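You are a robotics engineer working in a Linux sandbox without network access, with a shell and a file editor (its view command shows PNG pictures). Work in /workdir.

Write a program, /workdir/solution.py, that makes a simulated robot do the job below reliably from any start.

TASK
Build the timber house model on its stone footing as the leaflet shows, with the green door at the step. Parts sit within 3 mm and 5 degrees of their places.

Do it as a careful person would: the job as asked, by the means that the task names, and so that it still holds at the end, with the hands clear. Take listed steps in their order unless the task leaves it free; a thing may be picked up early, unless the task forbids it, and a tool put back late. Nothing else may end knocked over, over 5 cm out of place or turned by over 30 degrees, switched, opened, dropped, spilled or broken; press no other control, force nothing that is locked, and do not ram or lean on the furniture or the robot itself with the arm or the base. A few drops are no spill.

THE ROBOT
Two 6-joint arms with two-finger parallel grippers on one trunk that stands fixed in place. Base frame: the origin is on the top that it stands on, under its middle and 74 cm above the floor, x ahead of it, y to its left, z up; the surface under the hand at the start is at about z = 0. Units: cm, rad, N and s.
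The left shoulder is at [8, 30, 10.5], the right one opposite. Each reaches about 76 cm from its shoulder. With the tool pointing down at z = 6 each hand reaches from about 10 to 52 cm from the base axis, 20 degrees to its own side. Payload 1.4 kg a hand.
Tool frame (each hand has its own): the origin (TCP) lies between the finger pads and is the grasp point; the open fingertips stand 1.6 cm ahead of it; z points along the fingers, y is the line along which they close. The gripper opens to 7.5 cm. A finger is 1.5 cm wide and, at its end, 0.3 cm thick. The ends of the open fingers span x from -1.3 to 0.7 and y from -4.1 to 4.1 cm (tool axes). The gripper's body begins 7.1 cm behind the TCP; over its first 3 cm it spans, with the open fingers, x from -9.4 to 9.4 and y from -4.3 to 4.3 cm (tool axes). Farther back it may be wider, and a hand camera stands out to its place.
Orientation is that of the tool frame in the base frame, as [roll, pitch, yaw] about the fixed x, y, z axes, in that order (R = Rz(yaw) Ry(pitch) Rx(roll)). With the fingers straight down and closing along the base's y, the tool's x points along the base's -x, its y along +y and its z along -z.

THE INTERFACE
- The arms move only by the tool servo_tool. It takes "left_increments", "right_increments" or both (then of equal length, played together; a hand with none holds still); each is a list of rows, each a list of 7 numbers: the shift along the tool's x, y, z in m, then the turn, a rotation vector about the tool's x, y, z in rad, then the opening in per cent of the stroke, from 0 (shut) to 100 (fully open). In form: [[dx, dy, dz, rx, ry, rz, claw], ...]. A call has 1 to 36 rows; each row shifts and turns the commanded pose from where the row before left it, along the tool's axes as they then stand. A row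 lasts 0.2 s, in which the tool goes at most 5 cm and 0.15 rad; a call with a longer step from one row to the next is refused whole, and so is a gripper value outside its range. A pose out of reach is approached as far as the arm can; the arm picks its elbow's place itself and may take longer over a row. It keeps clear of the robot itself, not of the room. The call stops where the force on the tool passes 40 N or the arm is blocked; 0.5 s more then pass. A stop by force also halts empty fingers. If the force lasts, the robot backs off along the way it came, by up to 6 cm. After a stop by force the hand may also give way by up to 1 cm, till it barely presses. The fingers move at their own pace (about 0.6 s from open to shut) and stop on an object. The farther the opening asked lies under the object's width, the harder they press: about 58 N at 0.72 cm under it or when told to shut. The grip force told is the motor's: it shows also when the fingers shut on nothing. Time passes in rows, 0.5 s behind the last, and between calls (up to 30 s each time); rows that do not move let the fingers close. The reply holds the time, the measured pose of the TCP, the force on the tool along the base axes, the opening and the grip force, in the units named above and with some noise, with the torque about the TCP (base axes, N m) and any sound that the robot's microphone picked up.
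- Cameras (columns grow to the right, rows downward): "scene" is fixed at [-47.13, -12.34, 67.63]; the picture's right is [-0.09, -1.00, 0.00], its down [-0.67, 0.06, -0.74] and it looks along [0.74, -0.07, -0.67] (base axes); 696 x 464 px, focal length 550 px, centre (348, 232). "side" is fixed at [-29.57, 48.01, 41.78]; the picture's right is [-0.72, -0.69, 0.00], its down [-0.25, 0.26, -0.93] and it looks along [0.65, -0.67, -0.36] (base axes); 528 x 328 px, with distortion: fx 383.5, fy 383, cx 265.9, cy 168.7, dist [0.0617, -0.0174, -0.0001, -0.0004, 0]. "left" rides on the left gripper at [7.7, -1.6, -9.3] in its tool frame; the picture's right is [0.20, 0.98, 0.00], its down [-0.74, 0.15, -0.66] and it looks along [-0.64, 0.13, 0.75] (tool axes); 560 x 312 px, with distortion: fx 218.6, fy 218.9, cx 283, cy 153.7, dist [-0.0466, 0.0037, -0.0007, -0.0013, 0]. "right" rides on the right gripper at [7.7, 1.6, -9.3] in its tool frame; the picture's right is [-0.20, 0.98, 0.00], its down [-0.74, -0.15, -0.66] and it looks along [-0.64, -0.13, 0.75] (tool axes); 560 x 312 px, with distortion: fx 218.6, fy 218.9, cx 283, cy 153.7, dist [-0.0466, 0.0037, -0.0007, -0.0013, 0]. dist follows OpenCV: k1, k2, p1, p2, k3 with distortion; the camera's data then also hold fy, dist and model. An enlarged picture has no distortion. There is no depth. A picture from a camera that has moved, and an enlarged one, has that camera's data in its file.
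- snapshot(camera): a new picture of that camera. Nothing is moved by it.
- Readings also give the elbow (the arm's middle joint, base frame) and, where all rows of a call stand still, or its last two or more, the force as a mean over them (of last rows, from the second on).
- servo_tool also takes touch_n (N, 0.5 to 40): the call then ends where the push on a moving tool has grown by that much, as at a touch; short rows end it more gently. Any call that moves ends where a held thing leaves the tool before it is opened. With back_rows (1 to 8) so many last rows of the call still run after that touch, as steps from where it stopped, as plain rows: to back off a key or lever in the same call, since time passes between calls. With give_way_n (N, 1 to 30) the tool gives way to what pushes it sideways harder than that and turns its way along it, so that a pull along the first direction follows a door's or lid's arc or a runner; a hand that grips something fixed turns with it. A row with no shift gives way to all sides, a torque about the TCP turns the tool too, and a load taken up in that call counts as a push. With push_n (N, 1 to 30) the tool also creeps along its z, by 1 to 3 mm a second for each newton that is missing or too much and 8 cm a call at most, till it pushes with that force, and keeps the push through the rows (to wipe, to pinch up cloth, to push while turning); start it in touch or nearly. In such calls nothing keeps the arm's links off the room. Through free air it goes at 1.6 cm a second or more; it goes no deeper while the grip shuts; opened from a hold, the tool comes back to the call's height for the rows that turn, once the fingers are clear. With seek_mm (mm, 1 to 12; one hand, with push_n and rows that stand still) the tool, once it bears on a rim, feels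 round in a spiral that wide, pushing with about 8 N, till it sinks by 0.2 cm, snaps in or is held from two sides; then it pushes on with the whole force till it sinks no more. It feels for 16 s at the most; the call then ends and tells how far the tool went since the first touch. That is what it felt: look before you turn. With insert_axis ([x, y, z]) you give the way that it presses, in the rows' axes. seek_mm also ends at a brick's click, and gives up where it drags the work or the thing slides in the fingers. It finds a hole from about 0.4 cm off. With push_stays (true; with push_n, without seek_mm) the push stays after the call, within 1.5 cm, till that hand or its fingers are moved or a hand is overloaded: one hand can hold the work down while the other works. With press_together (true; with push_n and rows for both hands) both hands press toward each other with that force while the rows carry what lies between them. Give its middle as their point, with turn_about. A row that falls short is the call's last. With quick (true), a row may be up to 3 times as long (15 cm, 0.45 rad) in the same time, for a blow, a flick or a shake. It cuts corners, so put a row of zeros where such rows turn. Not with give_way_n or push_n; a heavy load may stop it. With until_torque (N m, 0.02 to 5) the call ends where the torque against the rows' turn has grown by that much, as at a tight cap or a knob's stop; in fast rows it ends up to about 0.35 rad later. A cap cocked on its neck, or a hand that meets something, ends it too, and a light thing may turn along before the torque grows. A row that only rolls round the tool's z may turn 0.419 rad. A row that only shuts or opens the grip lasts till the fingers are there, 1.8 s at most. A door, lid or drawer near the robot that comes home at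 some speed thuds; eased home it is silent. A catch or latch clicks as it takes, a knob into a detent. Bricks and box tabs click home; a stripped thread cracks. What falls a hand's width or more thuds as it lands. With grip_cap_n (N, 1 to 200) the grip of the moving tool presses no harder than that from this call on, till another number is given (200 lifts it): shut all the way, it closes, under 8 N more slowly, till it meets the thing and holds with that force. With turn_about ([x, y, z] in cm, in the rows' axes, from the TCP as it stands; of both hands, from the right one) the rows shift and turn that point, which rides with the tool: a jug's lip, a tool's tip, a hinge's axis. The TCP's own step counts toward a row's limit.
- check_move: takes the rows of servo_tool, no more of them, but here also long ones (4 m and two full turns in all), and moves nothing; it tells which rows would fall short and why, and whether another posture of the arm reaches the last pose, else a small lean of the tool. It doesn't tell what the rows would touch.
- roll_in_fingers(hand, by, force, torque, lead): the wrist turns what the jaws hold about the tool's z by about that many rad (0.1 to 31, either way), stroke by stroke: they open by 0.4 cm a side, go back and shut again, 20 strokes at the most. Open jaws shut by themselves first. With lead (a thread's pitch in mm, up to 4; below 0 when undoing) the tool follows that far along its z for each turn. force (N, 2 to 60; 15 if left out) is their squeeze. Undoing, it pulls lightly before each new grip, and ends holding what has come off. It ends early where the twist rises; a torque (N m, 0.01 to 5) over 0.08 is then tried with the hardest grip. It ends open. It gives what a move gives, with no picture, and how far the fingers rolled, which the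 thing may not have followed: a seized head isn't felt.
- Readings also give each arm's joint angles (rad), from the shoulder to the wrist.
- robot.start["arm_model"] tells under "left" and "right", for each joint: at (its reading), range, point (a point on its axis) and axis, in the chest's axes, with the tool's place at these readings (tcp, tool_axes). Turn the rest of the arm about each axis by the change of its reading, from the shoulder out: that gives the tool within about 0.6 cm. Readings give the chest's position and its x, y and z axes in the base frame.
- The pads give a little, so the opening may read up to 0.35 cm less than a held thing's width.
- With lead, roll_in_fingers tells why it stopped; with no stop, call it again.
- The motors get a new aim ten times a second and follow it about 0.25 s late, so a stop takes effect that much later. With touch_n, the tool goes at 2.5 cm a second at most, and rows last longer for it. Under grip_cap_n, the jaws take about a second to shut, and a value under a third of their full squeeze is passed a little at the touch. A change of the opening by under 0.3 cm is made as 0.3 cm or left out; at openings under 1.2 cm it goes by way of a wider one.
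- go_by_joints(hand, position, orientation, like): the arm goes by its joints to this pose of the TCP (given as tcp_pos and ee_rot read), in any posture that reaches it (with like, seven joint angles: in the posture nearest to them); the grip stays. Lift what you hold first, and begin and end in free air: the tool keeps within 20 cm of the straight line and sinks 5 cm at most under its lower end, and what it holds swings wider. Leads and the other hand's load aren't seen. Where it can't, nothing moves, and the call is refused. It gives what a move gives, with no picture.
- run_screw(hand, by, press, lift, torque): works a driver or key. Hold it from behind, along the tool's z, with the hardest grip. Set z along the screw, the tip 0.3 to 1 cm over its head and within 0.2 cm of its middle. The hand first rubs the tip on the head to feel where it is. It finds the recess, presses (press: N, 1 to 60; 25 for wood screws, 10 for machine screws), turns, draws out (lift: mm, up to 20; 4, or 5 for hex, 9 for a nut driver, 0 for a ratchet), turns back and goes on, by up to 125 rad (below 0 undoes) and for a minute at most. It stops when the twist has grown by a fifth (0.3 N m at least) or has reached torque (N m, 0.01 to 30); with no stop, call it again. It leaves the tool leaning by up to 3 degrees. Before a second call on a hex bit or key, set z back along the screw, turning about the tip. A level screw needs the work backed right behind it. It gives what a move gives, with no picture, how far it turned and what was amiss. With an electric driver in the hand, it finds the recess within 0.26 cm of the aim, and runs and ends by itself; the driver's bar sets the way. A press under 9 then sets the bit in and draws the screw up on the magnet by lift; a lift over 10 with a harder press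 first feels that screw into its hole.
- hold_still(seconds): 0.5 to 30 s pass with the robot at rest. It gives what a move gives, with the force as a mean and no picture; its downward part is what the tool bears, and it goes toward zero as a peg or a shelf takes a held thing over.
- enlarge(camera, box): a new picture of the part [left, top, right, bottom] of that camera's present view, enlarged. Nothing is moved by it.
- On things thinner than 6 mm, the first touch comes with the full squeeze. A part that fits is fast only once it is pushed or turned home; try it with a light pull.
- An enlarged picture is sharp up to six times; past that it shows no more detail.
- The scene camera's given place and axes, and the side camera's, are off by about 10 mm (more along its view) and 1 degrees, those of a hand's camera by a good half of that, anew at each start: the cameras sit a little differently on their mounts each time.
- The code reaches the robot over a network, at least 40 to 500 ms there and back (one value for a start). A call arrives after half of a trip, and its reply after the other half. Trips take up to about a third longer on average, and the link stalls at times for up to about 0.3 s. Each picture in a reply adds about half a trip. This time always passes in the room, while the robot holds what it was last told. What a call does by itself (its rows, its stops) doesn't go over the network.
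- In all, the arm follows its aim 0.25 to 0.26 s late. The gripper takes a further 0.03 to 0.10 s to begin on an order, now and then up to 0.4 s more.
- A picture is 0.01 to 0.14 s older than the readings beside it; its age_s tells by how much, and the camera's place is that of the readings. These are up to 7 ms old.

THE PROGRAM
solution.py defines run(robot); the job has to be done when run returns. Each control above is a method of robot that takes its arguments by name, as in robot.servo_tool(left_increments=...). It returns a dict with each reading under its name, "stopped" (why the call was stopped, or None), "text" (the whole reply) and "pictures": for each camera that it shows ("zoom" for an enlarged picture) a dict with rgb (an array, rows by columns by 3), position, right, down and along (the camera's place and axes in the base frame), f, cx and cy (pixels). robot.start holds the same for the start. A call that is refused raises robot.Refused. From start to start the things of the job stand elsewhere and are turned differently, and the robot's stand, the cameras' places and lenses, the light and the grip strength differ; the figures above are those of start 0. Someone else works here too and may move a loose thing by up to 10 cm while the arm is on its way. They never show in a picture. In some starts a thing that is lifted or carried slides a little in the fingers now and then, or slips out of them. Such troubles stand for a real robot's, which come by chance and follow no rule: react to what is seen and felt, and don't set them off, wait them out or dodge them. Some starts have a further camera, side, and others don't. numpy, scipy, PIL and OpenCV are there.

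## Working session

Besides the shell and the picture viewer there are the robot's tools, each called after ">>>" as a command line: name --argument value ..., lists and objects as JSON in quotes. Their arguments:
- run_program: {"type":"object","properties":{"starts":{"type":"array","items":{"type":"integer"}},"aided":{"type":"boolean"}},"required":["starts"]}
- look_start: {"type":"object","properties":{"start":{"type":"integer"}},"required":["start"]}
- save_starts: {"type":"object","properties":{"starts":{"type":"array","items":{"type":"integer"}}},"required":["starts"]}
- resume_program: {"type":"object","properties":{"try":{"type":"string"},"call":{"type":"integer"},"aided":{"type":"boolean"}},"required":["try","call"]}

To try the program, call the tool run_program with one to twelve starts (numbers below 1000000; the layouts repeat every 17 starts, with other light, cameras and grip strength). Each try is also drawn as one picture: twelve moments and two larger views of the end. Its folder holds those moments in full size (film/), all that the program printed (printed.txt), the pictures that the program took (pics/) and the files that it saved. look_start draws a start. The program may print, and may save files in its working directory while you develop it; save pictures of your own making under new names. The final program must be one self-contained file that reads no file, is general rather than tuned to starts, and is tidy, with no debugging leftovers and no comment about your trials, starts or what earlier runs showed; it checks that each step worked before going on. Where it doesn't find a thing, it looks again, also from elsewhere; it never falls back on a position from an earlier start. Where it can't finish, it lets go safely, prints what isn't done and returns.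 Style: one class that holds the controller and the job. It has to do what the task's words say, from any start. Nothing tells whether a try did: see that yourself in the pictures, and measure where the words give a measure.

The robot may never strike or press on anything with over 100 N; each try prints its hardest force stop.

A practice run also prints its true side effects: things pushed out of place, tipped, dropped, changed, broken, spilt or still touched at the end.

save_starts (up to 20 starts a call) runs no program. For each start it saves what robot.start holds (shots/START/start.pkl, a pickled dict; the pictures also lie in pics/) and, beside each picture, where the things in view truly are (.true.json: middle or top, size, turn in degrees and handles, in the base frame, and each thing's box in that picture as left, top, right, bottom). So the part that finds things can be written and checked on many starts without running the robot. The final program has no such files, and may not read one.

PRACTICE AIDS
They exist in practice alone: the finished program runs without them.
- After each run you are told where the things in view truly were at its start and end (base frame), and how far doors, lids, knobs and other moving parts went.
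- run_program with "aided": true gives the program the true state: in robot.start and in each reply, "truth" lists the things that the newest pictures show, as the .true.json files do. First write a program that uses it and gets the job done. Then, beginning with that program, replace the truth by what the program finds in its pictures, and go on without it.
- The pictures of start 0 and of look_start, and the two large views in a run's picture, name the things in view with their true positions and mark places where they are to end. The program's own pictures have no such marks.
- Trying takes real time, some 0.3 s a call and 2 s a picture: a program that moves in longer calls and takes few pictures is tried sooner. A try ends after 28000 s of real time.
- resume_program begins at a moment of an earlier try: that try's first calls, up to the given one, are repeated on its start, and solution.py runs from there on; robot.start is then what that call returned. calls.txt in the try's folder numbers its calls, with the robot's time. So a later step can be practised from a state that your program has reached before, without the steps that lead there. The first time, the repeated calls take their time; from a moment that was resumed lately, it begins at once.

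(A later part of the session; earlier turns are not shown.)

```bash
cd /workdir && cat src/d_move.py
```

```text
    # ------------------------------------------------------------ moving

    def rows(self, arm, aims):
        """The rows that lead through these joint aims, and the pose that they end in."""
        rows, command = [], arm.command
        for pose in forward(np.array(aims)):
            step = (to_twist(inv(command) @ pose) / ROW_UNITS).round(4)
            command = command @ from_twist(step * ROW_UNITS)
            rows.append([*step.tolist(), float(arm.claw)])
        return {arm.name + "_increments": rows}, command

    def allowed(self, arm, corners):
        """Whether the robot would follow a way through these angles: it keeps its own distance from itself."""
        aims = self.paced(arm, self.readings_for(arm, np.array(corners)))
        aims = aims[::-1 - len(aims) // 36][::-1]
        return "fall short" not in self.robot.check_move(**self.rows(arm, aims)[0])["text"]

    def play(self, arm, aims, **options):
        """Send the arm through these joint aims, a row each where that is not too long."""
        path = np.vstack([arm.aim, aims])
        if np.isnan(path).any():
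            raise RuntimeError(f"the {arm.name} arm does not reach")
        aims = np.vstack([np.linspace(a, b, 2 + int(effort / 1.15))[1:]
                          for a, b, effort in zip(path, path[1:], efforts(path))])
        for start in range(0, len(aims), 36):
            rows, command = self.rows(arm, aims[start:start + 36])
            reply = self.robot.servo_tool(**rows, **options)
            arm.command, arm.aim = command, inverse(command)
            self.take_readings(reply)
            short = np.abs(arm.stance.read - arm.aim).max() > 0.08
            if reply["stopped"] or "out of reach" in reply["text"]:  # the robot then holds the pose it got to
                print('   short', arm.stance.read, arm.aim)  # DEBUG
                self.take_readings(reply, fresh=arm)
            if reply["stopped"] or short:
                raise RuntimeError(f"the {arm.name} arm was stopped: {reply['stopped'] or 'it fell short'}")
            if arm.held and arm.stance.gap < EMPTY:
                raise RuntimeError(f"the {arm.held.kind} has slipped out")

    def paced(self, arm, corners):
        """Aims along straight joint moves through the corners, easing in and out."""
        corners = [arm.aim, *corners]
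        path = np.vstack([np.linspace(a, b, 24, endpoint=False) for a, b in zip(corners, corners[1:])] + corners[-1:])
        effort = np.r_[0, np.cumsum(efforts(path) + 1e-9)]
        speeds = np.r_[0.25, 0.6, np.ones(int(effort[-1])), 0.6, 0.25]
        marks = np.cumsum(speeds) / speeds.sum() * effort[-1]
        return np.column_stack([np.interp(marks, effort, joint) for joint in path.T])

    def solve(self, arm, poses):
        """Angles for tool poses. Where the wrist does not bend so far, the tool leans out about its low end."""
        poses = inv(self.shoulder(arm)) @ poses
        pivot = arm.held.local[:3, 3] if arm.held else TIP
        for _ in range(12):
            angles = inverse(poses)
            excess = np.nan_to_num(self.readings_for(arm, angles)[..., 3] - UPPER[3] + 0.05).clip(0)
            if excess.max() < 1e-3:
                break
            hinge = shift(*np.moveaxis(poses @ [*pivot, 1], -1, 0)[:3]) @ turn(2, np.nan_to_num(angles[..., 0]))
            poses = hinge @ turn(1, -0.7 * excess) @ inv(hinge) @ poses
        return angles

    def readings_for(self, arm, angles):
        zero, sag, _, rest = arm.errors[:24].reshape(4, 6)
        return angles - zero - sag * gravity_torques(angles) - rest

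    def set_gap(self, arm, gap, **options):
        arm.claw = float(np.clip(100 * gap / STROKE, 0, 100))
        self.play(arm, [arm.aim] * 2, **options)

    def other(self, arm):
        return self.arms[arm is self.arms[0]]

    def clearance(self, arm, angles, gap, scene, load=None, alone=False):
        """For each row of angles, the least room around the arm and its load (points in the tool's frame)."""
        centres, radii = self.balls(arm, angles, gap)
        radii = radii + 0.5 * (np.arange(len(radii)) >= 2 * len(FINGER_BALLS))
        own, own_radii = centres[:, -8:], radii[-8:]
        centres, radii = centres[:, :-2], radii[:-2]
        if load is not None:
            centres = np.concatenate([apply(self.shoulder(arm) @ forward(angles), load), centres], 1)
            radii = np.r_[np.zeros(len(load)), radii]
        other = self.other(arm)
        fixed = [STAND_BALLS, self.standing_balls(other)[-2:] + [0, 0, 0, 3]]
        if not alone:
            fixed += [self.standing_balls(other)[3::2] + [0, 0, -sink, 1.5 + self.shyness] for sink in other.sinks]
        fixed = np.vstack(fixed)
        to_fixed = (cdist(centres.reshape(-1, 3), fixed[:, :3]) - fixed[:, 3]).min(1).reshape(centres.shape[:2])
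        room = np.minimum(distance(scene, centres), to_fixed)
        hand = centres[:, :-15]
        room[:, :-15] = np.minimum.reduce([
            room[:, :-15], hand[..., 2] - self.headroom,
            (np.linalg.norm(hand[:, :, None] - own[:, None], axis=-1) - own_radii).min(-1) - 0.7,
            -(hand[..., :2] @ self.bounds[:, :2].T + self.bounds[:, 2]).max(-1)])
        above_table = (centres[..., 2] - radii).min(1)
        return np.minimum((room - radii).min(1), np.where(above_table < 1, 4 * above_table, above_table + 3))

    def mark_bounds(self):
        """Nothing is known of the room, so the hands keep near the robot and the things of the job."""
        points = [(x, y) for x in (0, 42) for y in (-30, 30)]
        points += [p for shape, pose in self.scene() for p in apply(pose, shape.corners)[:, :2]]
        self.bounds = ConvexHull(points).equations - [0, 0, OVERHANG]

    def room_to_move(self, arm, angles):
        """The clearance of the arm as it now is, with what it holds."""
        load = arm.held and apply(arm.held.local, arm.held.shape.skin)
        return self.clearance(arm, angles, arm.stance.gap, self.scene([arm.held]), load)

    def postures(self, arm, count):
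        """Random joint angles that hold the hand over the table."""
        angles = self.random.uniform([-0.8, -0.7, 0.6, 0.4, -1.1, -1.95], [2.2, 0.9, 2.2, 1.5, 1.1, 1.95], (30000, 6))
        angles[:, 0] *= -arm.side
        angles = angles[np.abs(angles[:, 1:4].sum(1) - 2.6) < 0.9]
        tools = (self.shoulder(arm) @ forward(angles))[:, :3, 3]
        over = (tools[:, 2] > self.headroom + 4) & (tools[:, :2] @ self.bounds[:, :2].T + self.bounds[:, 2] < -4).all(1)
        angles = angles[over][:count]
        return angles[joint_room(angles) > 0.04]

    def route(self, arm, goal):
        """Corners of a free way to the goal's angles, or None. Near its ends it may be as tight as they are."""
        ends = np.array([self.angles(arm), goal])
        tight = np.minimum(self.room_to_move(arm, ends) - 0.25, MARGIN)

        def spare(angles):
            margin = np.minimum((tight + 0.1 * np.abs(angles[:, None] - ends) @ LEVERS).min(1), MARGIN)
            within = joint_room(angles) > min(0, *joint_room(ends)) - 0.01
            return np.where(within, self.room_to_move(arm, angles) - margin, -1)

        def free(a, b):
            return spare(np.linspace(a, b, 3 + int(np.abs(b - a) @ LEVERS / 2.5))).min() >= 0

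        if free(*ends):
            return [goal]
        nodes = [ends - [0, lean, lift, -tip * (lean + lift), 0, 0]
                 for lean in (0, 0.15, 0.4) for lift in (-0.1, 0.1, 0.3, 0.6) for tip in (0, 1)]
        nodes += [self.postures(arm, 350), [PARKED]]
        for spread in (0.08, 0.15, 0.25, 0.4):
            shares = np.r_[[0, 1] * 25, self.random.random(30)][:, None]
            nodes.append(ends[0] + shares * (ends[1] - ends[0]) + spread * self.random.normal(size=(len(shares), 6)))
        nodes = np.vstack(nodes)
        nodes = np.vstack([ends, nodes[spare(nodes) > 0.3]])
        costs, tried = cdist(nodes * LEVERS, nodes * LEVERS) ** 1.3 + 10, set()
        for _ in range(400):
            before = dijkstra(costs, indices=1, return_predecessors=True)[1]
            if before[0] < 0:
                break
            path = [0]
            while path[-1] != 1:
                path.append(before[path[-1]])
            for a, b in zip(path, path[1:]):
                if (a, b) not in tried and not free(nodes[a], nodes[b]):
                    costs[a, b] = costs[b, a] = np.inf
                    break
                tried.add((a, b))
            else:
                return list(nodes[path[1:]])
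        return None

    def try_travel(self, arm, goal, *beyond):
        """Go to the goal's angles if there is a free way, and the robot allows it and the angles beyond."""
        if np.isnan([goal, *beyond]).any():
            return False
        arm.way = UP
        if np.abs(goal - self.angles(arm)).max() < 0.03:
            return True
        for shyness in (0, 2, 4):
            self.shyness = shyness
            corners = self.route(arm, goal)
            self.shyness = 0
            if corners is None:
                break
            if self.allowed(arm, [*corners, *beyond]):
                arm.leads = []
                self.play(arm, self.paced(arm, self.readings_for(arm, np.array(corners))))
                return True
        return False

    def travel(self, arm, goal, *beyond):
        if not self.try_travel(arm, goal, *beyond):
            raise RuntimeError(f"the {arm.name} arm has no free way")

    def make_way(self, arm, angles):
        """Park the other arm where it leaves this one room at these angles."""
        other = self.other(arm)
        needed = self.balls(arm, angles, STROKE)[0].reshape(-1, 3)
        choices = np.array([PARKED + [pan * other.side, lean, -lean, 0, 0, 0]
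                            for lean in (0, 0.35) for pan in (0, 0.35, 0.7)])
        room = [min(cdist(centres, needed).min(), 18) for centres in self.balls(other, choices, 0)[0]]
        choice = choices[np.argmax(room * (self.room_to_move(other, choices) > MARGIN))]
        if not self.try_travel(other, choice):  # this arm may be shutting it in
            self.travel(arm, PARKED)
            self.travel(other, choice)

    def unfold(self, arm):
        """Draw the hand straight back from where it starts, then raise it."""
        arm.claw = 0.0
        step = to_twist(inv(arm.command) @ forward(PARKED + [0, 0.2, 0.4, 0, 0, 0]))
        line = inverse(np.array([arm.command @ from_twist(step * share) for share in np.linspace(0.2, 1, 5)]))
        self.play(arm, self.paced(arm, [*line, PARKED]))

    def aims_for(self, arm, poses, senses):
        """The aims that bring the tool to these poses when the joints come turning in these senses."""
        lead = LEAD_BIAS + senses * LEAD
        for earlier, seen in arm.leads[-4:]:
            lead = lead + (earlier == senses) * (seen - lead) * 0.5
        return self.readings_for(arm, self.solve(arm, poses)) + (1 + arm.errors[12:18]) * lead

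    def slide(self, arm, goal):
        """Move the tool straight along its way, in or out, to the goal."""
        height = (self.pose(arm) - goal)[:3, 3] @ arm.way
        shares = np.linspace(0, 1, 4 + int(abs(height) / 0.7))
        line = along(arm.way, height * (1 - shares) ** 1.3) @ goal
        senses = np.sign(np.gradient(self.solve(arm, line), axis=0))
        aims = np.where(SIDEWAYS & (arm.way[2] == 1), arm.aim, self.aims_for(arm, line, senses))[1:]
        self.play(arm, aims, **({"touch_n": TOUCH_FORCE} if height > 0 else {}))

    def withdraw(self, arm, least=0):
        """Draw the hand straight out along its way by so much at least, and on till it is clear of things."""
        poses = along(arm.way, least + np.arange(16)) @ self.pose(arm)
        angles = self.solve(arm, poses)
        angles = angles[np.minimum.accumulate(joint_room(self.readings_for(arm, angles))) > -0.05]
        best = 0
        if len(angles):
            room = np.minimum(self.room_to_move(arm, angles), 1.5)
            best = np.argmax(room - 0.02 * np.arange(len(room)) - 9 * (np.minimum.accumulate(room) < room[0] - 0.5))
        while best and not self.allowed(arm, [angles[best]]):
            best //= 2
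        if least + best:
            self.slide(arm, poses[best])

    def steer(self, arm, goal, points, tolerance):
        """Come along the hand's way onto the goal, anew till the points (tool frame) are in line with their places.

        The joints stick, so small corrections fail; each joint backs off and comes again from the same side.
        """
        wanted, idle = self.solve(arm, goal), SIDEWAYS & (arm.way[2] == 1)
        climb = self.solve(arm, along(arm.way, 1.2) @ goal) - wanted
        if np.isnan(climb).any():
            raise RuntimeError(f"the {arm.name} arm does not reach")
        senses = np.where(idle, 1, -np.sign(climb))
        climb = np.where(idle, 0, -senses * np.maximum(np.abs(climb), 3.5 * LEAD))

        def miss(joints):
            tools = self.shoulder(arm) @ forward(np.array([np.where(joints, self.angles(arm), wanted), wanted]))
            offsets = np.subtract(*apply(tools, points))
            return np.linalg.norm(offsets - 0.7 * np.outer(offsets @ arm.way, arm.way), axis=1).max()

        for attempt in range(6):
            if arm.leads and miss(True) < tolerance * (1 + 0.15 * attempt):
                break
            again = idle & [not arm.leads or miss(joint) > 0.4 * tolerance for joint in np.eye(6, dtype=bool)]
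            aim = np.where(idle & ~again, arm.aim, self.aims_for(arm, goal, senses))
            back = again * 4 * LEAD
            if np.abs(aim - arm.aim).max() < 0.05:
                rows = [np.where(idle, arm.aim, aim + climb)]
            else:
                rows = list(self.paced(arm, [aim + climb - back]))
            rows += [aim + climb - back * share for share in ((1, 1, 0.5, 0.2, 0) if again.any() else (0,))]
            rows += [aim + climb * share for share in (0.7, 0.4, 0.2, 0.07, 0)]
            self.play(arm, rows)
            arm.leads.append((senses * (again | ~idle), arm.aim - arm.stance.read))
        if miss(True) > 1:
            raise RuntimeError(f"the {arm.name} arm does not get there")
        print('      steered', round(miss(True),2), ((self.angles(arm)-wanted)*1000).round(0))  # DEBUG
```

```bash
cd /workdir && sed -n 1,270p src/e_find.py
```

```text
    # ------------------------------------------------------------ looking

    def enlarge(self, camera, area):
        reply = self.robot.enlarge(camera=camera.name, box=[int(round(side)) for side in area])
        return self.make_view(camera, reply["pictures"]["zoom"])

    def overview(self, camera):
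        return self.enlarge(camera, (0, 0, *camera.lens["rgb"].shape[1::-1]))

    def close_ups(self, points, cameras, border=1.0):
        """Enlarged views of the points, from those of the cameras that have some of them in sight."""
        views = []
        for camera in cameras:
            view = self.make_view(camera, camera.lens)
            seen = apply(inv(self.viewpoint(camera)[0]), points)
            seen = seen[in_sight(view, seen, 8)]
            if len(seen) < 3:
                continue
            size, bulge = np.array(view.rgb.shape[1::-1]), camera.lens.get("dist", [0])[0]
            pixels = project(view, seen) - view.centre
            pixels = view.centre + pixels * (1 + bulge * (pixels ** 2).sum(1, keepdims=True) / view.focal ** 2)
            share = ((np.ptp(pixels, axis=0) + 2 * border * view.focal / seen[:, 2].mean()) / size).max()
            half = size / 2 * np.clip(share, 1 / 5.5, 1)
            middle = np.clip((pixels.min(0) + pixels.max(0)) / 2, half, size - half)
            views.append(self.enlarge(camera, (*(middle - half), *(middle + half))))
        return views

    def outline(self, thing):
        return apply(self.pose(thing), thing.shape.skin)

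    def face(self, arm, points, others=(), without=(), elevation=50):
        """Move the arm to where its camera sees the points from near, and not as the other eyes do."""
        middle = points.mean(0)

        def worth(eyes):
            ways = unit(eyes - middle)
            value = np.exp(-((np.arcsin(ways[:, 2]) / DEG - elevation) / 35) ** 2)
            value *= np.minimum((14 + np.ptp(points, axis=0).max() / 2) / np.linalg.norm(eyes - middle, axis=1), 1)
            for eye in others:
                value *= 1.03 - (ways @ unit(eye - middle)).clip(0) ** 3
            return value[:, None]

        self.go_to_see(arm, points[::1 + len(points) // 40], worth, without)

    def eye(self, camera, stance=None):
        return self.viewpoint(camera, stance)[0][:3, 3]

    def go_to_see(self, arm, points, worth, without=()):
        """Move the arm, if it can, to where its camera sees the most of the points.

        worth(eyes) tells what a sight of each point from each of these places of the camera is worth.
        """
        angles = self.postures(arm, 4000)
        eyes = self.shoulder(arm) @ forward(angles) @ arm.mount @ from_twist(arm.errors[-6:])
        view = self.make_view(arm, arm.lens, self.standing_balls(arm)[:-15])
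        seen = in_sight(view, apply(inv(eyes), points), 25) * worth(eyes[:, :3, 3])
        effort = np.abs(angles - arm.stance.read) @ LEVERS / 600
        best = np.argsort(-seen.sum(1) * (1 - effort))[:400]
        best = best[self.room_to_move(arm, angles[best]) > MARGIN + 1][:40]
        balls = np.vstack([STAND_BALLS, self.standing_balls(self.other(arm))])
        scene = self.scene(without)
        for k in best:
            eye = shift(*-eyes[k, :3, 3])
            rays, centres = apply(eye, points), apply(eye, balls[:, :3])
            shares = np.clip(rays @ centres.T / (rays ** 2).sum(1, keepdims=True), 0, 0.97)
            seen[k] *= (np.linalg.norm(shares[..., None] * rays[:, None] - centres, axis=2) > balls[:, 3]).all(1)
            seen[k] *= cast([(shape, eye @ pose) for shape, pose in scene], rays).depth > 0.97
        for k in sorted(best, key=lambda k: -seen[k].sum() * (1 - effort[k]))[:4]:
            if seen[k].any() and self.try_travel(arm, angles[k]):
                break

    def scan(self, arm, views, points, count):
        """Add views from above that show the points where the views so far show them least."""
        def worth(eyes):
            offsets = eyes[:, None] - points
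            alike = np.einsum("npk,vpk->nvp", unit(offsets), ways).clip(0) ** 4
            sharp = np.minimum(40 / np.linalg.norm(offsets, axis=2), 1) ** 2
            return sharp * unit(offsets)[..., 2] / (1 + 2 * (alike * seen).sum(1)) ** 2

        for _ in range(count):
            places = np.array([self.viewpoint(view.camera, view.stance)[0] for view in views])
            ways = unit(places[:, None, :3, 3] - points)
            seen = np.array([in_sight(view, apply(inv(place), points)) * (1 if view.camera is arm else 0.4)
                             for view, place in zip(views, places)])
            self.go_to_see(arm, points, worth)
            views.append(self.keep(self.overview(arm)))
        self.travel(arm, PARKED)
        return views[-count:]

    # ------------------------------------------------------------ finding the parts

    def candidates(self, group, views, rests, count, near=(25, 0), reach=65, without=()):
        """The likeliest (score, pose) of a group of (shape, pose) by its paints, within a circle on the table."""
        shape = group[0][0]
        cell = max(0.4, shape.radius / 18)
        xs, ys = (middle + np.arange(-reach, reach, cell) for middle in near)
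        ground = np.stack(np.meshgrid(xs, ys), -1)
        eyes = [self.viewpoint(view.camera, view.stance)[0] for view in views]
        evidence, found = {}, []

        def layer(height, paint):
            if paint not in evidence:
                evidence[paint] = [paint_evidence(view, paint, self.scene(without, eye))
                                   for view, eye in zip(views, eyes)]
            cells, total = np.insert(ground, 2, height, axis=2).astype(np.float32), np.float32([0.05, 0.7])
            for view, eye, picture in zip(views, eyes, evidence[paint]):
                points = cv2.transform(cells, inv(eye)[:3])
                seen = cv2.remap(picture, project(view, points).astype(np.float32), None, cv2.INTER_LINEAR)
                total = total + seen * in_sight(view, points)[..., None]
            return total[..., 0] / total[..., 1]

        bare = cv2.medianBlur(np.uint8(layer(0, GREY) > 0.25), 5)
        on_table = distance_transform_edt(distance_transform_edt(1 - bare) * cell < 10) * cell > 11.5
        for rest in rests:
            cuts = level_cuts([(member, rest @ pose) for member, pose in group], cell)
            layers = [(layer(height, paint), kernel) for height, paint, kernel in cuts]
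            best, best_yaw = np.full(ground.shape[:2], -1.0), np.zeros(ground.shape[:2])
            for yaw in np.linspace(0, 2 * np.pi, 4 * int(3 + min(shape.radius, 9)), endpoint=False):
                spin = cv2.getRotationMatrix2D((len(layers[0][1]) // 2,) * 2, -yaw / DEG, 1)
                score = sum(cv2.filter2D(cut, -1, cv2.warpAffine(kernel, spin, kernel.shape)) for cut, kernel in layers)
                best_yaw[score > best] = yaw
                best = np.maximum(best, score)
            best *= np.maximum(on_table, 0.4 if len(views) > 1 else 1) * (np.linalg.norm(ground - near, axis=2) < reach)
            rows, columns = np.nonzero((best == maximum_filter(best, 9)) & (best > 0.06))
            found += [(best[r, c], shift(xs[c], ys[r]) @ turn(2, best_yaw[r, c]) @ rest) for r, c in zip(rows, columns)]
        return sorted(found, key=lambda candidate: -candidate[0])[:count]

    def tumbled(self, thing, views, near, reach):
        """The likeliest poses of a thing by its paints, however it lies or leans on others with one axis level.

        They are bred from random ones, each given as x, y, z, yaw, tilt and the axis that is level.
        """
        points, normals, paints = surface_samples(thing.shape, 160, self.random)
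        points, corners = points - thing.shape.middle, thing.shape.skin - thing.shape.middle
        eyes = [self.viewpoint(view.camera, view.stance)[0] for view in views]
        maps = [unexplained(view, self.scene([thing], eye), set(paints)) for view, eye in zip(views, eyes)]
        size, above = int(4 * (reach + 12)), shift(near[0], near[1], 900)
        cells = np.insert(np.indices((size, size)).reshape(2, -1).T / 2 - size / 4, 2, -900, axis=1)
        heights = 900 - cast(self.scene([thing], above), cells / 900).depth.reshape(size, size)
        heights = maximum_filter(heights.clip(0), 2)

        def poses_of(genes):
            x, y, z, yaw, tilt, axis = genes.T
            return shift(x, y, z) @ turn(2, yaw) @ turn(0, tilt) @ LEVEL_AXES[axis.astype(int)]

        def gaps(poses):
            places = apply(poses, corners)
            i, j = np.moveaxis((2 * (places[..., :2] - near) + size / 2 + 0.5).clip(0, size - 1).astype(int), -1, 0)
            return np.maximum((places[..., 2] - heights[i, j]).min(1), 0) + np.minimum(places[..., 2].min(1), 0)

        def settled(genes, share):
            some = self.random.random(len(genes)) < share
            genes[some, 4] = np.round(genes[some, 4] / (np.pi / 2)) * np.pi / 2
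            genes[:, :2] = genes[:, :2].clip(near - reach, near + reach)
            gap = gaps(poses_of(genes))
            genes[:, 2] -= gap - gap.clip(0, 0.3)
            return genes

        def scores(genes, count, penalty):
            poses, total = poses_of(genes), 0
            for view, eye, (depth, shares) in zip(views, eyes, maps):
                seen = (inv(eye) @ poses).astype(np.float32)
                places = apply(seen, points[:count].astype(np.float32))
                facing = -(unit(seen[:, None, :3, 3]) @ seen[:, :3, :3])[:, 0] @ normals[:count].T
                pixels = project(view, places) / 2 + 0.5
                column, row = np.moveaxis(pixels.clip(0, np.array(depth.shape[::-1]) - 1).astype(int), -1, 0)
                shows = (np.abs(pixels[..., 0] - column) + np.abs(pixels[..., 1] - row) < 2) & (places[..., 2] > 2)
                shows &= places[..., 2] < depth[row, column] + 0.3
                total += (np.nan_to_num(shares[paints[:count], row, column] - penalty) * shows * facing.clip(0)).sum(1)
            return total * (1 + 0.05 * (np.abs(np.sin(2 * genes[:, 4])) < 1e-6))

        genes = self.random.random((20000, 6)) * [2 * reach, 2 * reach, 1, 2 * np.pi, 2 * np.pi, 3]
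        genes[:, :2] += near - reach
        genes[:, 2] = 25 * genes[:, 2] ** 2
        genes = settled(genes, 0.4)
        genes = genes[np.argsort(-scores(genes, 40, 0.05))[:240]]
        for progress in np.linspace(0, 1, 20):
            brood = genes.repeat(25, 0)
            brood += self.random.normal(size=brood.shape) * [1.5, 1.5, 1.5, 0.5, 0.5, 0] * 0.08 ** progress
            brood = settled(brood, 0.2)
            brood[::25] = genes
            worth = scores(brood, int(40 + 120 * progress), 0.1 + 0.3 * progress).reshape(-1, 25)
            genes = brood[25 * np.arange(len(genes)) + worth.argmax(1)]
            genes = genes[np.argsort(-worth.max(1))[:max(int(0.87 * len(genes)), 30)]]
        distinct = []
        for pose in poses_of(genes) @ shift(*-thing.shape.middle):
            skin = apply(pose, thing.shape.skin)
            if all(cdist(skin, apply(other, thing.shape.points)).min(1).mean() > 0.3 for other in distinct):
                distinct.append(pose)
        return distinct[:6]

    def anchor(self, thing, view, seen):
        """Take in that a view shows the thing roughly at this pose (camera frame)."""
        corners = box(*np.column_stack([thing.shape.low, thing.shape.high]).ravel())[1::2] * [0.7, 0.7, 1]
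        expected = apply(inv(self.viewpoint(view.camera, view.stance)[0]) @ self.pose(thing), corners)
        miss = (project(view, apply(seen, corners)) - project(view, expected)).ravel()
        slopes = self.pixel_slopes(view, expected.repeat(2, 0), np.tile(np.eye(2), (4, 1)),
                                   np.full(8, [t is thing for t in self.things].index(True)))
        spread = slopes @ self.cov @ slopes.T + np.diag((0.9 * view.focal / expected[:, 2].repeat(2)) ** 2)
        if miss @ np.linalg.solve(spread, miss) > 35:
            return False
        gain = self.cov @ slopes.T @ inv(spread)
        self.correct(gain @ miss)
        self.cov -= gain @ spread @ gain.T
        return True

    def checked_fit(self, views, things=None, least=0.5):
        """A fit that is undone unless enough of the expected edges are then seen."""
        before = self.belief()
        self.fit(views, things)
        things = things or self.things
        shown = sum(t.shown for t in things)
        if shown > 2 and sum(t.shown * t.match for t in things) > least * shown:
            return True
        self.restore(before)
        return False

    def family(self, thing):
        return [thing] + [t for t in self.things if t.parent is thing]

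    def try_out(self, thing, guesses, views, spread=ON_TABLE, parent=None):
        """Take that one of the guesses at a thing, (kind, pose), which the views bear out best.

        Returns (support, pose) for each guess, the best first, or nothing where none holds.
        """
        before, outcomes = self.belief(), []
        for kind, pose in guesses:
            thing.kind, thing.shape = kind, SHAPES[kind]
            self.attach(thing, parent, pose, spread)
            self.fit(views, self.family(thing))
            outcomes.append((sum(t.shown * (t.match - 0.45) for t in self.family(thing)), thing.local, self.belief()))
            self.restore(before)
        outcomes.sort(key=lambda outcome: -outcome[0])
        self.last = outcomes and (round(float(outcomes[0][0]), 1), [(round(float(f['shown']), 1), round(float(f['match']), 2)) for t, f in outcomes[0][2][2] if t is thing])  # DEBUG
        if not outcomes or outcomes[0][0] < 1:
            return []
        self.restore(outcomes[0][2])
        return [outcome[:2] for outcome in outcomes]

    def seek(self, thing, views, near, reach, rivals=()):
        """Look for a thing on the table by its paints, check the likeliest places by its edges, give the support."""
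        kind, middle = thing.kind, [*thing.shape.middle, 1]
        spread = ON_TABLE * [*[max(1, thing.shape.radius / 8)] * 2, 1, 1, 1, 1]
        group = [(member.shape, inv(self.pose(thing)) @ self.pose(member)) for member in self.family(thing)]
        rests = [np.eye(4)] + ([] if self.expect_upright and kind != "post" else fallen_rests(kind))
        found = self.candidates(group, views, rests, 8, near, reach, self.family(thing))
        print(thing.kind, [(round(float(s),2), p[:2,3].round(1).tolist()) for s,p in found])  # DEBUG
        if kind == "leaflet":  # white walls mislead; a leaflet is apt to stand near the work and face it
            found += [(0, self.pose(self.things[0]) @ turn(2, bearing * DEG) @ shift(y=away))
                      for bearing in sorted(range(-90, 91, 10), key=abs) for away in (21, 26)]
        before, best, most = self.belief(), None, 0
        while found:
            here = [np.linalg.norm((pose - found[0][1]) @ middle) < 3.5 for _, pose in found]
            guesses = [(name, turned) for (_, pose), close in zip(found, here) if close
                       for name in (kind, *rivals) for turned in lookalikes(kind, pose)]
            found = [candidate for candidate, close in zip(found, here) if not close]
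            support = self.try_hard(thing, guesses, views, spread)
            if support > most:
                most, best = support, self.belief()
                if support >= SURE and (kind in PARTS or thing.match > 0.85):
                    break
            self.restore(before)
        self.restore(best or before)
        thing.support = most  # DEBUG
        return most

    def try_hard(self, thing, guesses, views, spread):
        """Try out the guesses, and more round the best where only some of its edges have caught."""
        before = self.belief()
```

```bash
cd /workdir && sed -n 271,520p src/e_find.py
```

```text
        outcomes = self.try_out(thing, guesses, views, spread)
        print('      ', guesses[0][1][:3, 3].round(1), self.last)  # DEBUG
        if outcomes and thing.match < 0.8:
            kind, pose = thing.kind, thing.local
            nudges = np.vstack([np.zeros(6), 2 * spread * self.random.normal(size=(8, 6))])
            self.restore(before)
            outcomes = self.try_out(thing, [(kind, nudged(pose, nudge)) for nudge in nudges], views, spread)
            print('         ', self.last)  # DEBUG
        return outcomes[0][0] if outcomes else 0

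    def seek_anyhow(self, thing, views, near, reach):
        """Look for a thing on the table, and for a part that has been handled also leaning or lying on others."""
        before, support = self.belief(), self.seek(thing, views, near, reach)
        if not self.surveyed or thing.kind not in PARTS or (support > SURE and thing.match > 0.85):
            return support
        on_table, poses = self.belief(), [thing.local] * bool(support)
        self.restore(before)
        poses += self.tumbled(thing, views, near, reach)
        guesses = [(thing.kind, pose) for rough in poses for pose in flipped(thing.kind, rough)]
        askew = self.try_hard(thing, guesses, views, ASKEW)
        if askew > (1.15 * support + 2) * bool(support):
            return askew
        self.restore(on_table)
        return support

    def read_grooves(self, post, views):
        """Gather which faces of a post are dark along their middle. Turns it to suit, and tells if it had to."""
        grid = np.array([[(1, y, z) for y in (-0.8, -0.6, -0.2, 0, 0.2, 0.6, 0.8)] for z in np.arange(1, 7.5, 0.7)])
        signs = post.grooves.copy()
        for view, quarter in itertools.product(views, range(4)):
            eye = self.viewpoint(view.camera, view.stance)[0]
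            face = inv(eye) @ self.pose(post) @ turn(2, quarter * np.pi / 2)
            facing, points = unit(inv(face)[:2, 3] - [1, 0])[0], apply(face, grid)
            points = points[in_sight(view, points).all(1)]
            if facing < 0.45 or len(points) < 3 or facing * view.focal < 7 * points[0, 0, 2]:
                continue
            hidden = cast(self.scene([post], eye), points.reshape(-1, 3)).depth.reshape(-1, 7) < 1
            pixels = project(view, points[~hidden.any(1)]).astype(np.float32)
            if len(pixels) > 2:
                light = np.log(cv2.remap(cv2.blur(view.rgb, (2, 2)), pixels, None, cv2.INTER_LINEAR).sum(2) + 25.0)
                darker = np.minimum(light[:, :2].max(1), light[:, 5:].max(1)) - light[:, 2:5].min(1)
                vote = facing * np.clip((np.median(darker) - 0.25) / 0.15, -1, 1)
                signs[quarter % 2] += vote if quarter < 2 else -vote
                self.note_groove(post, view, quarter, facing, np.median(darker), len(pixels))  # DEBUG
        quarters = [[0, 3], [1, 2]][int(signs[0] < -0.3)][int(signs[1] < -0.3)]
        post.local = post.local @ turn(2, quarters * np.pi / 2)
        post.grooves = np.clip(signs @ turn(2, quarters * np.pi / 2)[:2, :2], -3, 3)
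        return quarters > 0

    def study(self, thing):
        """Look at a thing closely from several sides, till it is plain where it is and which way round."""
        views, thing.sure = [], False
        for _ in range(6):
            pose = self.pose(thing)
            arm = min(self.arms, key=lambda arm: np.linalg.norm((arm.shoulder - pose)[:2, 3]) + 99 * bool(arm.held)
                      + 6 * sum(view.camera is arm for view in views))
            self.make_way(arm, self.angles(arm))
            self.face(arm, self.outline(thing), [self.eye(view.camera, view.stance) for view in views], [thing], 55)
            self.checked_fit([self.overview(arm)], [other for other in self.things if other.sure])
            views += [self.keep(view) for view in self.close_ups(self.outline(thing), [arm], 3.5)]
            if len(views) < 2:
                continue
            poses = [thing.local] if thing.parent else flipped(thing.kind, thing.local)
            if thing.kind == "post" and pose[2, 2] > 0.9 and not thing.parent:
                poses = thing.local @ turn(2, np.arange(12) * np.pi / 6)
            outcomes = self.try_out(thing, [(thing.kind, guess) for guess in poses], views, thing.spread, thing.parent)
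            print('   study', thing.kind, len(views), outcomes and round(outcomes[0][0], 1), round(thing.match, 2))  # DEBUG
            thing.sure = bool(outcomes) and thing.match > 0.55 and outcomes[0][0] > 3.5
            if thing.sure and thing.kind == "post":
                thing.grooves = np.zeros(2)
                if self.read_grooves(thing, views):
                    self.try_out(thing, [("post", thing.local)], views, thing.spread, thing.parent)
                print('      grooves', thing.grooves)  # DEBUG
                if thing.grooves.min() < 0.6 and len(views) < 4:
                    continue
            if thing.sure or (not self.seek_anyhow(thing, views, pose[:2, 3], 9) and len(views) > 2):
                break
        self.discard(views)
        return thing.sure

    def find_again(self, thing, reaches):
        """Search ever wider round the place where a thing was last known to be."""
        last = apply(self.pose(thing), thing.shape.middle[None])[0]
        views = [self.overview(camera) for camera in self.fixed]
        for reach in reaches:
            self.attach(thing, None, NOWHERE, ON_TABLE)
            ground = np.array([(x, y, 1) for x in np.linspace(-1, 1, 9) for y in np.linspace(-1, 1, 9)])
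            ground = ground * [reach, reach, 1] + [*last[:2], 0]
            for arm in self.arms:
                if not arm.held:
                    self.make_way(arm, self.angles(arm))
                    for view in self.scan(arm, views, ground, 2 + reach // 25):
                        self.checked_fit([view])
            if self.seek_anyhow(thing, self.trusted(views), last[:2], reach + 3) and self.study(thing):
                break
        self.discard(views)
        return thing.sure

    def review(self):
        """Make sure of the things that have not shown as expected; with a part in hand, only of the house."""
        for thing in self.family(self.things[0]) if self.held() else self.things:
            if thing.sure:
                continue
            print('REVIEW', thing.kind, self.pose(thing)[:3, 3].round(1))  # DEBUG
            former, fallen = (thing.parent, thing.local, thing.spread), thing.spread is FALLING
            tops = [self.outline(member)[:, 2].max() for member in self.family(thing) if thing.kind not in PARTS]
            self.headroom = max([LOOSE_HEIGHT, *tops])
            try:
                for arm in self.arms:
                    self.withdraw(arm)
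                reaches = (12, 16, 28, 60) if fallen or self.troubles > 2 else (12, 16)
                if fallen or not self.study(thing):
                    self.find_again(thing, reaches)
            finally:
                self.headroom = -np.inf
                if not thing.sure:
                    self.attach(thing, *former)
            print('   ->', thing.sure, self.pose(thing)[:3, 3].round(1), self.pose(thing)[2, :3].round(2))  # DEBUG
            if fallen and not thing.sure:
                raise RuntimeError(f"the {thing.kind} is not found")
            if thing.spread is ASKEW:
                self.settle(thing)
            thing.sure = True
            self.mark_bounds()
            if fallen:  # it may have knocked others
                self.see([self.overview(arm) for arm in self.arms])

    def settle(self, thing):
        """A part that has come to rest on the footing or the rack goes with that. It is the first to be taken."""
        thing.stray = True
        for base in self.things[:1] + self.of_kind("rack"):
            local = inv(self.pose(base)) @ self.pose(thing)
            if (np.abs(local[:2] @ [*thing.shape.middle, 1]) < base.shape.high[:2]).all():
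                self.attach(thing, base, local, SET_DOWN)

    def footing_sightings(self, views):
        """(score, view, pose in the camera's frame) for each view that shows the footing, the best first."""
        group = [(SHAPES["footing"], np.eye(4))]
        return sorted(((score, view, inv(self.viewpoint(view.camera, view.stance)[0]) @ pose) for view in views
                       for score, pose in self.candidates(group, [view], [np.eye(4)], 1, without=self.things)
                       if score > 0.22),
                      key=lambda sighting: -sighting[0])

    def register(self, views):
        """Bring the cameras into line with each other by the footing."""
        sightings = self.footing_sightings(views)
        if sightings and not self.things:
            _, view, seen = sightings[0]
            self.add_thing("footing", self.viewpoint(view.camera, view.stance)[0] @ seen, ON_TABLE * [8, 8, 1, 1, 1, 2])
        agreeing = [view for _, view, seen in sightings if self.anchor(self.things[0], view, seen)]
        fits = [self.checked_fit([view], self.things[:1]) for view in agreeing]
        print([round(float(s[0]),2) for s in sightings], [v.camera.name for v in agreeing], fits)  # DEBUG
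        return sum(fits)

    def trusted(self, views):
        """The views whose camera's place is well known."""
        known = self.locate(next(thing for thing in self.things if thing.sure))[1]
        places = [self.viewpoint(view.camera, view.stance) for view in views]
        return [view for view, (eye, slopes) in zip(views, places)
                if self.vagueness(slopes - known, (eye @ [0, -10, 35, 1])[:3]).max() < 0.6]

    def of_kind(self, kind):
        return [thing for thing in self.things if thing.kind == kind]

    def missing(self):
        return [kind for kind, number in STOCK.items() for _ in range(number - len(self.of_kind(kind)))]

    def find_new(self, kind, views):
        rivals = {"plate", "ridge beam"} & set(self.missing()) - {kind} if kind in ("plate", "ridge beam") else ()
        thing = self.add_thing(kind)
        support = self.seek(thing, views, self.pose(self.things[0])[:2, 3], self.spread, rivals)
        if support >= (1 if kind in PARTS else SURE):
            thing.sure = kind != "post" and support >= SURE
            return thing
        self.remove(thing)
        return None

    def find_walls(self, views):
        if not self.of_kind("rack"):
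            rack = self.find_new("full rack", views)
            if not rack:
                return
            rack.kind, rack.shape = "rack", SHAPES["rack"]
        rack = self.of_kind("rack")[0]
        for slot in SLOTS:
            kinds = sorted({kind for kind in self.missing() if kind.endswith("wall")})
            if kinds and not any(abs(wall.local[1, 3] - slot) < 1 for wall in self.family(rack)[1:]):
                wall = self.add_thing(kinds[0])
                if not self.try_out(wall, [(kind, shift(0, slot, 0.6)) for kind in kinds], views, IN_SLOT, rack):
                    self.remove(wall)

    def find_missing(self, views):
        for kind in STOCK:
            if kind.endswith("wall"):
                if kind in self.missing():
                    self.find_walls(self.trusted(views))
            else:
                while kind in self.missing() and self.find_new(kind, self.trusted(views)):
                    pass

    def survey(self):
        """Look over the table from above until every part is found."""
        self.things, self.headroom = [], 26.5
        self.restore(self.unlearned)
        self.mark_bounds()
        views = [self.overview(camera) for camera in self.fixed]
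        ground = np.array([(x, y, 2.0) for x in range(-12, 70, 7) for y in range(-56, 57, 7)])
        middle = ground[np.linalg.norm(ground - [33, 0, 2], axis=1) < 25]
        for _ in range(4):
            for arm in self.arms:
                self.scan(arm, views, middle, 2)
            if len(self.footing_sightings(views)) > 1 and self.register(views):
                break
        else:
            raise RuntimeError("the footing is not found")
        corners = apply(self.pose(self.things[0]), block(11, 9, 2.1, 2.1)[::2])
        for arm in self.arms:
            self.register(self.scan(arm, views, corners, 2))
        ground = ground[np.linalg.norm(ground - corners.mean(0), axis=1) < 48]
        for self.spread, self.expect_upright in ((49, True), (49, True), (53, False), (58, False)):
            above = shift(-6, 0, -45)
            ground = ground[cast(self.scene(seen_from=inv(above)), apply(above, ground)).depth > 0.9]
            for arm in self.arms:
                for view in self.scan(arm, views, ground, 4):
                    self.checked_fit([view])
            self.find_missing(views)
            self.mark_bounds()
            if self.of_kind("leaflet"):
                self.headroom = LOOSE_HEIGHT
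                for thing in [thing for thing in self.things if not thing.sure]:
                    if not self.study(thing):
                        self.remove(thing)
            if not self.missing():
                break
        else:
            raise RuntimeError("not found: " + ", ".join(self.missing()))
        for view in views:
            if view.stance is None:
                self.checked_fit([view])
        self.discard(views)
        self.mark_bounds()
        self.headroom, self.expect_upright, self.surveyed = -np.inf, False, True
```

```bash
cd /workdir && cat /tmp/g1.py; cat dev.py; cat exp/dbg.py; cat mk mkfinal
```

```text
from dev import *
SHARED = {**SHAPES, **{k: getattr(S,k) for k in ('ON_TABLE', 'IN_SLOT', 'IN_HAND', 'SLID', 'SET_DOWN', 'FALLING', 'ASKEW')}}
def state(run,call):
    class U(pickle.Unpickler):
        def persistent_load(p,k): return SHARED[k]
    b=HouseBuilder.__new__(HouseBuilder); vars(b).update(U(open(f'/workdir/runs/{run}/st_{call}.pkl','rb')).load()); b.expect_upright=False; return b
if __name__=='__main__':
  for run,call in (('027_start10',281),('027_start5',495),('027_start7',848)):
    b=state(run,call); t=[t for t in b.of_kind('end wall') if t.spread is not S.IN_SLOT][0]
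    print(run,b.pose(t)[:3].round(2).tolist(),t.parent and t.parent.kind,t.stray)
    pk=b.picks(t); print(' picks',np.isfinite(pk).sum(1),pk.max())
    sc=b.scene; b.scene=lambda without=(),seen_from=np.eye(4): []
    pk=b.picks(t); print(' picks alone',np.isfinite(pk).sum(1),pk.max()); del b.scene
    print(' near',[(o.kind,round(float(distance([(o.shape,b.pose(o))],b.outline(t)).min()),1)) for o in b.all_but([t]) if distance([(o.shape,b.pose(o))],b.outline(t)).min()<6])
"""development helpers (not part of the solution)"""
import sys,pickle,json,time,glob,os
sys.path.insert(0,'/workdir'); from mont import mont
def load(parts='abcdefg'):
    src=''.join(open(f).read() for f in sorted(glob.glob('/workdir/src/[%s]_*.py'%parts)))
    d='/tmp/sol%d'%os.getpid(); os.makedirs(d,exist_ok=True); open(d+'/sol.py','w').write(src); sys.path.insert(0,d); import sol; return sol
S=load(); globals().update({k:v for k,v in vars(S).items() if not k.startswith('__')})
np.set_printoptions(precision=2,suppress=True,linewidth=170)
NAMES={'stone footing':'footing','corner post':'post','wall plate':'plate','house leaflet':'leaflet'}
def truth_world(things):
    W=[]
    for t in things:
        k=NAMES.get(t['name'],t['name'])
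        if k not in SHAPES: continue
        if k=='post' and t['centre'][2]<2: continue
        W.append((k,shift(*t['centre'][:2],0.6*k.endswith('wall'))@turn(2,t['yaw']*DEG)))
    w=[T for k,T in W if k.endswith('wall')]
    if len(w)==4: W.append(('rack',shift(*np.mean([T[:2,3] for T in w],0))@frame(w[0][:3,:3].T)))
    return W
def layout(n): return truth_world(json.load(open(f'/workdir/shots/{n%17}/pics/000_scene.true.json'))['things'])
def draw(b,view,sc=2,mask=False):
    im=cv2.resize(view.rgb[...,::-1].copy(),None,fx=sc,fy=sc,interpolation=cv2.INTER_CUBIC)
    if mask:
        cs,_=cv2.findContours((view.robot_depth<900).astype(np.uint8),cv2.RETR_LIST,cv2.CHAIN_APPROX_NONE); cv2.polylines(im,[(c*sc).astype(np.int32) for c in cs],True,(255,128,0),1)
    if not b.things: return im
    P=b.viewpoint(view.camera,view.stance)[0]; e=edge_points(view,b.scene(seen_from=P),range(len(b.things)),1)
    if len(e.points)<2: return im
    lk,pl,_=edge_profiles(view,e,1); s=(lk*np.exp(-.5*(pl/1.1)**2)).max(1)
    for u,g in zip(e.pixels,s): cv2.circle(im,tuple(((u+.5)*sc*8-4).astype(int)),8,(0,255,0) if g>.35 else (0,255,255) if g>.12 else (255,0,255),-1,cv2.LINE_AA,3)
    return im
def old_log(run,tags=None):
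    L=pickle.load(open(f'/workdir/runs/{run}/log.pkl','rb')); n=int(run.split('start')[1])
    st=pickle.load(open(f'/workdir/shots/{n}/start.pkl' if os.path.exists(f'/workdir/shots/{n}') else f'/workdir/shots/{n%17}/start.pkl','rb'))
    b=HouseBuilder(Record(start=st)); V=[]
    for e in L:
        if e['cam'] not in('left','right') or (tags and not tags(e)): continue
        for a in b.arms: a.aim=inverse(inv(a.shoulder)@e['cmd'][a.name])
        b.take_readings(e['read']); V.append(b.make_view(b.cameras[e['cam']],e['pic'])); V[-1].tag=e['cam'][0]+e['tag']
    return b,V,n
def start_of(n): return pickle.load(open(f'/workdir/shots/{n}/start.pkl','rb'))
def new_log(run,tags=None):
    L=pickle.load(open(f'/workdir/runs/{run}/log.pkl','rb')); n=int(run.split('start')[1])
    b=HouseBuilder(Record(Refused=KeyError,start=pickle.load(open(f'/workdir/runs/{run}/start.pkl','rb')) if os.path.exists(f'/workdir/runs/{run}/start.pkl') else start_of(n))); V=[]
    for e in L:
        if tags and not tags(e): continue
        for a,s in zip(b.arms,e['stances']): a.stance=Record(**s)
        V.append(b.make_view(b.cameras[e['cam']],dict(rgb=e['rgb'],f=e['focal'],cx=e['centre'][0]+.5,cy=e['centre'][1]+.5))); V[-1].tag=e['cam'][0]+e['tag']
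    return b,V,n
SYM={'post':90,'chimney':90,'footing':360,'leaflet':360}
def report(b,n):
    W=layout(n); F=[T for k,T in W if k=='footing'][0]; G=F@inv(b.pose(b.things[0])); out=[]
    for t in b.things:
        c=[T for k,T in W if k==t.kind]
        P=G@b.pose(t)
        if not c: out.append('%s@%s'%(t.kind,P[:2,3].round(0))); continue
        T=min(c,key=lambda T:np.linalg.norm(T[:3,3]-P[:3,3])); s=SYM.get(t.kind,180)
        d=inv(T)@P; yaw=(np.arctan2(d[1,0],d[0,0])/DEG+s/2)%s-s/2
        e=np.linalg.norm(d[:2,3]); out.append('%s %.1f/%.0f%s'%(t.kind[:6],e,yaw,' BAD' if e>.8 or abs(yaw)>12 else ''))
    miss=[k for k in STOCK if len(b.of_kind(k))<STOCK[k]]
    print(n,'|'.join(out),'MISSING' if miss else '',miss,'gauge',to_twist(G)[[0,1,5]])


# ======================================================================== development wrapper
import time, pickle, traceback, builtins
np.set_printoptions(precision=2, suppress=True, linewidth=200)
NAMES = {'stone footing': 'footing', 'corner post': 'post', 'wall plate': 'plate', 'house leaflet': 'leaflet'}


DUMP = False
LOG = open('log.txt', 'w', buffering=1)


def print(*a): builtins.print(*a, file=LOG)


def draw(b, view, sc=1.5):
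    im = cv2.resize(view.rgb[..., ::-1].copy(), None, fx=sc, fy=sc, interpolation=cv2.INTER_CUBIC)
    if not b.things: return im
    P = b.viewpoint(view.camera, view.stance)[0]
    e = edge_points(view, b.scene(seen_from=P), range(len(b.things)), 1)
    if len(e.points) < 2: return im
    lk, pl, _ = edge_profiles(view, e, 1); s = (lk * np.exp(-.5 * (pl / 1.1) ** 2)).max(1)
    for u, g in zip(e.pixels, s):
        cv2.circle(im, tuple(((u + .5) * sc * 8 - 4).astype(int)), 8, (0, 255, 0) if g > .35 else (0, 255, 255) if g > .12 else (255, 0, 255), -1, cv2.LINE_AA, 3)
    return im


class Spy:
    def __init__(s, robot):
        s._r, s.calls, s.truth, s.clock = robot, 0, {}, 0
        s.start, s.Refused = robot.start, robot.Refused

    def __getattr__(s, name):
        def call(**k):
            r = getattr(s._r, name)(**k); s.calls += 1; s.clock = r.get('clock', s.clock)
            if r.get('stopped'): print('   STOPPED', r['stopped'], '|', r['text'][:600].replace('\n', ' ; '))
            for word in ('thud', 'click', 'crack', 'sound', 'heard'):
                if word in r['text'].lower(): print('   SOUND', [l for l in r['text'].split('\n') if word in l.lower()]); break
            if name == 'check_move' and 'short' in r['text']: print('   CHECK', len(list(k.values())[0]), r['text'][:230])
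            if name == 'servo_tool' and 'out of reach' in r['text']: print('   REACH', [l for l in r['text'].split('\n') if 'out of reach' in l])
            if name == 'enlarge': s.seen += r.get('truth') or []
            return r
        return call
    seen = []


class Dev(HouseBuilder):
    shots, depth, surveying = 0, 0, True

    def save(s, views, tag):
        if not views: return
        ims = [cv2.resize(draw(s, v), (840, 468 if v.rgb.shape[1] == 560 else 540)) for v in views[:4]]
        ims = [np.pad(i, ((0, 540 - len(i)), (0, 0), (0, 0))) for i in ims]
        if len(ims) == 3: ims.append(0 * ims[0])
        im = np.vstack([np.hstack(ims[k:k + 2]) for k in range(0, len(ims), 2)])
        s.shots += 1; cv2.imwrite('d%03d_%s.jpg' % (s.shots, tag), im, [1, 80]); return s.shots

    def see(s, views, *a):
        HouseBuilder.see(s, views, *a)
        s.dump(views)
        if views: n = s.save(views, 'fit'); print('      [d%s c%d]' % (n, s.robot.calls), s.compare())

    def dump(s, views):
        if not DUMP: return
        with open('views.pkl', 'ab') as f:
            for v in views:
                pickle.dump(dict(cam=v.camera.name, png=cv2.imencode('.png', v.rgb)[1], depth=cv2.imencode('.png', v.robot_depth.clip(0, 255).astype(np.uint8))[1], focal=v.focal, centre=v.centre, n=s.shots + 1,
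                                 eye=s.viewpoint(v.camera, v.stance)[0], things=[(t.kind, s.pose(t), getattr(t, 'shown', 0), getattr(t, 'match', 0)) for t in s.things]), f)

    def note_groove(s, post, view, quarter, facing, darker, n):
        with open('grooves.txt', 'a') as f: builtins.print(s.shots, [t is post for t in s.things].index(True), view.camera.name, quarter, round(facing, 2), round(darker, 2), n, round(view.focal / np.linalg.norm(s.eye(view.camera, view.stance) - s.pose(post)[:3, 3]), 1), file=f)

    def try_out(s, thing, guesses, views, *a):
        s.depth += 1; out = HouseBuilder.try_out(s, thing, guesses, views, *a); s.depth -= 1
        if s.headroom < 20 and len(views) < 8 and (not s.surveying or out): print('      [d%s]' % s.save(views[-4:], 'try'), s.compare([thing]))
        return out

    def compare(s, things=None):
        """estimate against truth, relative to the footing where that was seen"""
        seen, s.robot.seen = s.robot.seen, []
        for t in seen:
            if 'footing' in t['name']: s.F = shift(*t['centre'][:2]) @ turn(2, t['yaw'] * DEG)
        if not seen or not hasattr(s, 'F'): return ''
        G = s.F @ inv(s.pose(s.things[0])); out = []
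        for t in things or [getattr(s, 'current', None)]:
            c = [x for x in seen if t and NAMES.get(x['name'], x['name']) == t.kind]
            if not c: continue
            P = G @ s.pose(t); m = (P @ [*t.shape.middle, 1])[:3]
            x = min(c[::-1], key=lambda x: np.linalg.norm(x['centre'] - m))
            sym = {'post': 360, 'chimney': 90}.get(t.kind, 180)
            out.append('err %s yaw %.0f tilt %.1f/%s' % (m - x['centre'], (np.arctan2(P[1, 0], P[0, 0]) / DEG - x['yaw'] + sym / 2) % sym - sym / 2, np.arccos(min(P[2, 2], 1)) / DEG, x['tilt']))
        return ' '.join(out)

    def survey(s):
        log, enl = [], s.enlarge

        def enlarge(camera, area):
            v = enl(camera, area); log.append(dict(cam=camera.name, tag='%d.0' % len(log), rgb=v.rgb, focal=v.focal, centre=v.centre, stances=[dict(vars(a.stance)) for a in s.arms])); return v
        s.enlarge = enlarge
        try: HouseBuilder.survey(s)
        finally:
            del s.enlarge; pickle.dump(log, open('log.pkl', 'wb')); pickle.dump(dict(s.robot.start), open('start.pkl', 'wb'))
        s.surveying = False
        print('FOUND', [(t.kind, s.pose(t)[:2, 3].round(1).tolist()) for t in s.things])

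    def pick(s, plan):
        s.current = plan.thing; return HouseBuilder.pick(s, plan)

    def advance(s):
        print('=== call', s.robot.calls, 'clock %.0f cpu %.0f' % (s.robot.clock, time.process_time()))
        s.dump_state()
        if s.robot.calls > 3000: raise KeyError('too long')
        return HouseBuilder.advance(s)

    def recover(s):
        s.dump_state()
        s.total = getattr(s, 'total', 0) + 1
        if s.total > 14: raise KeyError('too many troubles')
        return HouseBuilder.recover(s)

    def dump_state(s, name=None):
        class P(pickle.Pickler):
            def persistent_id(p, o):
                for k, v in SHARED.items():
                    if o is v: return k
        with open(name or 'st_%d.pkl' % s.robot.calls, 'wb') as f: P(f).dump({k: v for k, v in vars(s).items() if k not in ('robot', 'mishaps') and not callable(v)})

    def load_state(s, path):
        class U(pickle.Unpickler):
            def persistent_load(p, k): return SHARED[k]
        old = U(open(path, 'rb')).load(); vars(s).update(old); s.total = 0; s.mishaps = (RuntimeError, ValueError, s.robot.Refused)


SHARED = {**SHAPES, **{k: globals()[k] for k in ('ON_TABLE', 'IN_SLOT', 'IN_HAND', 'SLID', 'SET_DOWN', 'FALLING', 'ASKEW')}}
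RESUME, Scenario = None, Dev


def run(robot):
    if RESUME:
        b = Scenario.__new__(Scenario); b.robot = Spy(robot); b.robot.calls = RESUME[1]
        b.load_state('/workdir/runs/%s/st_%d.pkl' % RESUME); b.unfold = lambda arm: arm.side > 0 and getattr(b, 'patch', int)()
    else: b = Scenario(Spy(robot))
    try:
        b.work()
    except Exception:
        print(traceback.format_exc()); builtins.print(traceback.format_exc()[-150:])
    builtins.print(open('log.txt').read().strip().split('\n')[-1][:150], 'END troubles', getattr(b, 'total', 0), 'call', b.robot.calls, 'clock %.0f cpu %.0f' % (b.robot.clock, time.process_time()))
#!/bin/bash
cd /workdir; cat src/*.py exp/dbg.py > solution.py; [ -n "$1" ] && cat exp/$1.py >> solution.py; python3 -m pyflakes solution.py 2>/dev/null; python3 -c "import ast;ast.parse(open('solution.py').read())"
#!/bin/bash
cd /workdir; cat src/*.py exp/fin.py | grep -v '# DEBUG' > solution.py; python3 -c "import ast;ast.parse(open('solution.py').read())"; awk 'length>120{print FILENAME": "FNR" "length}' solution.py
```

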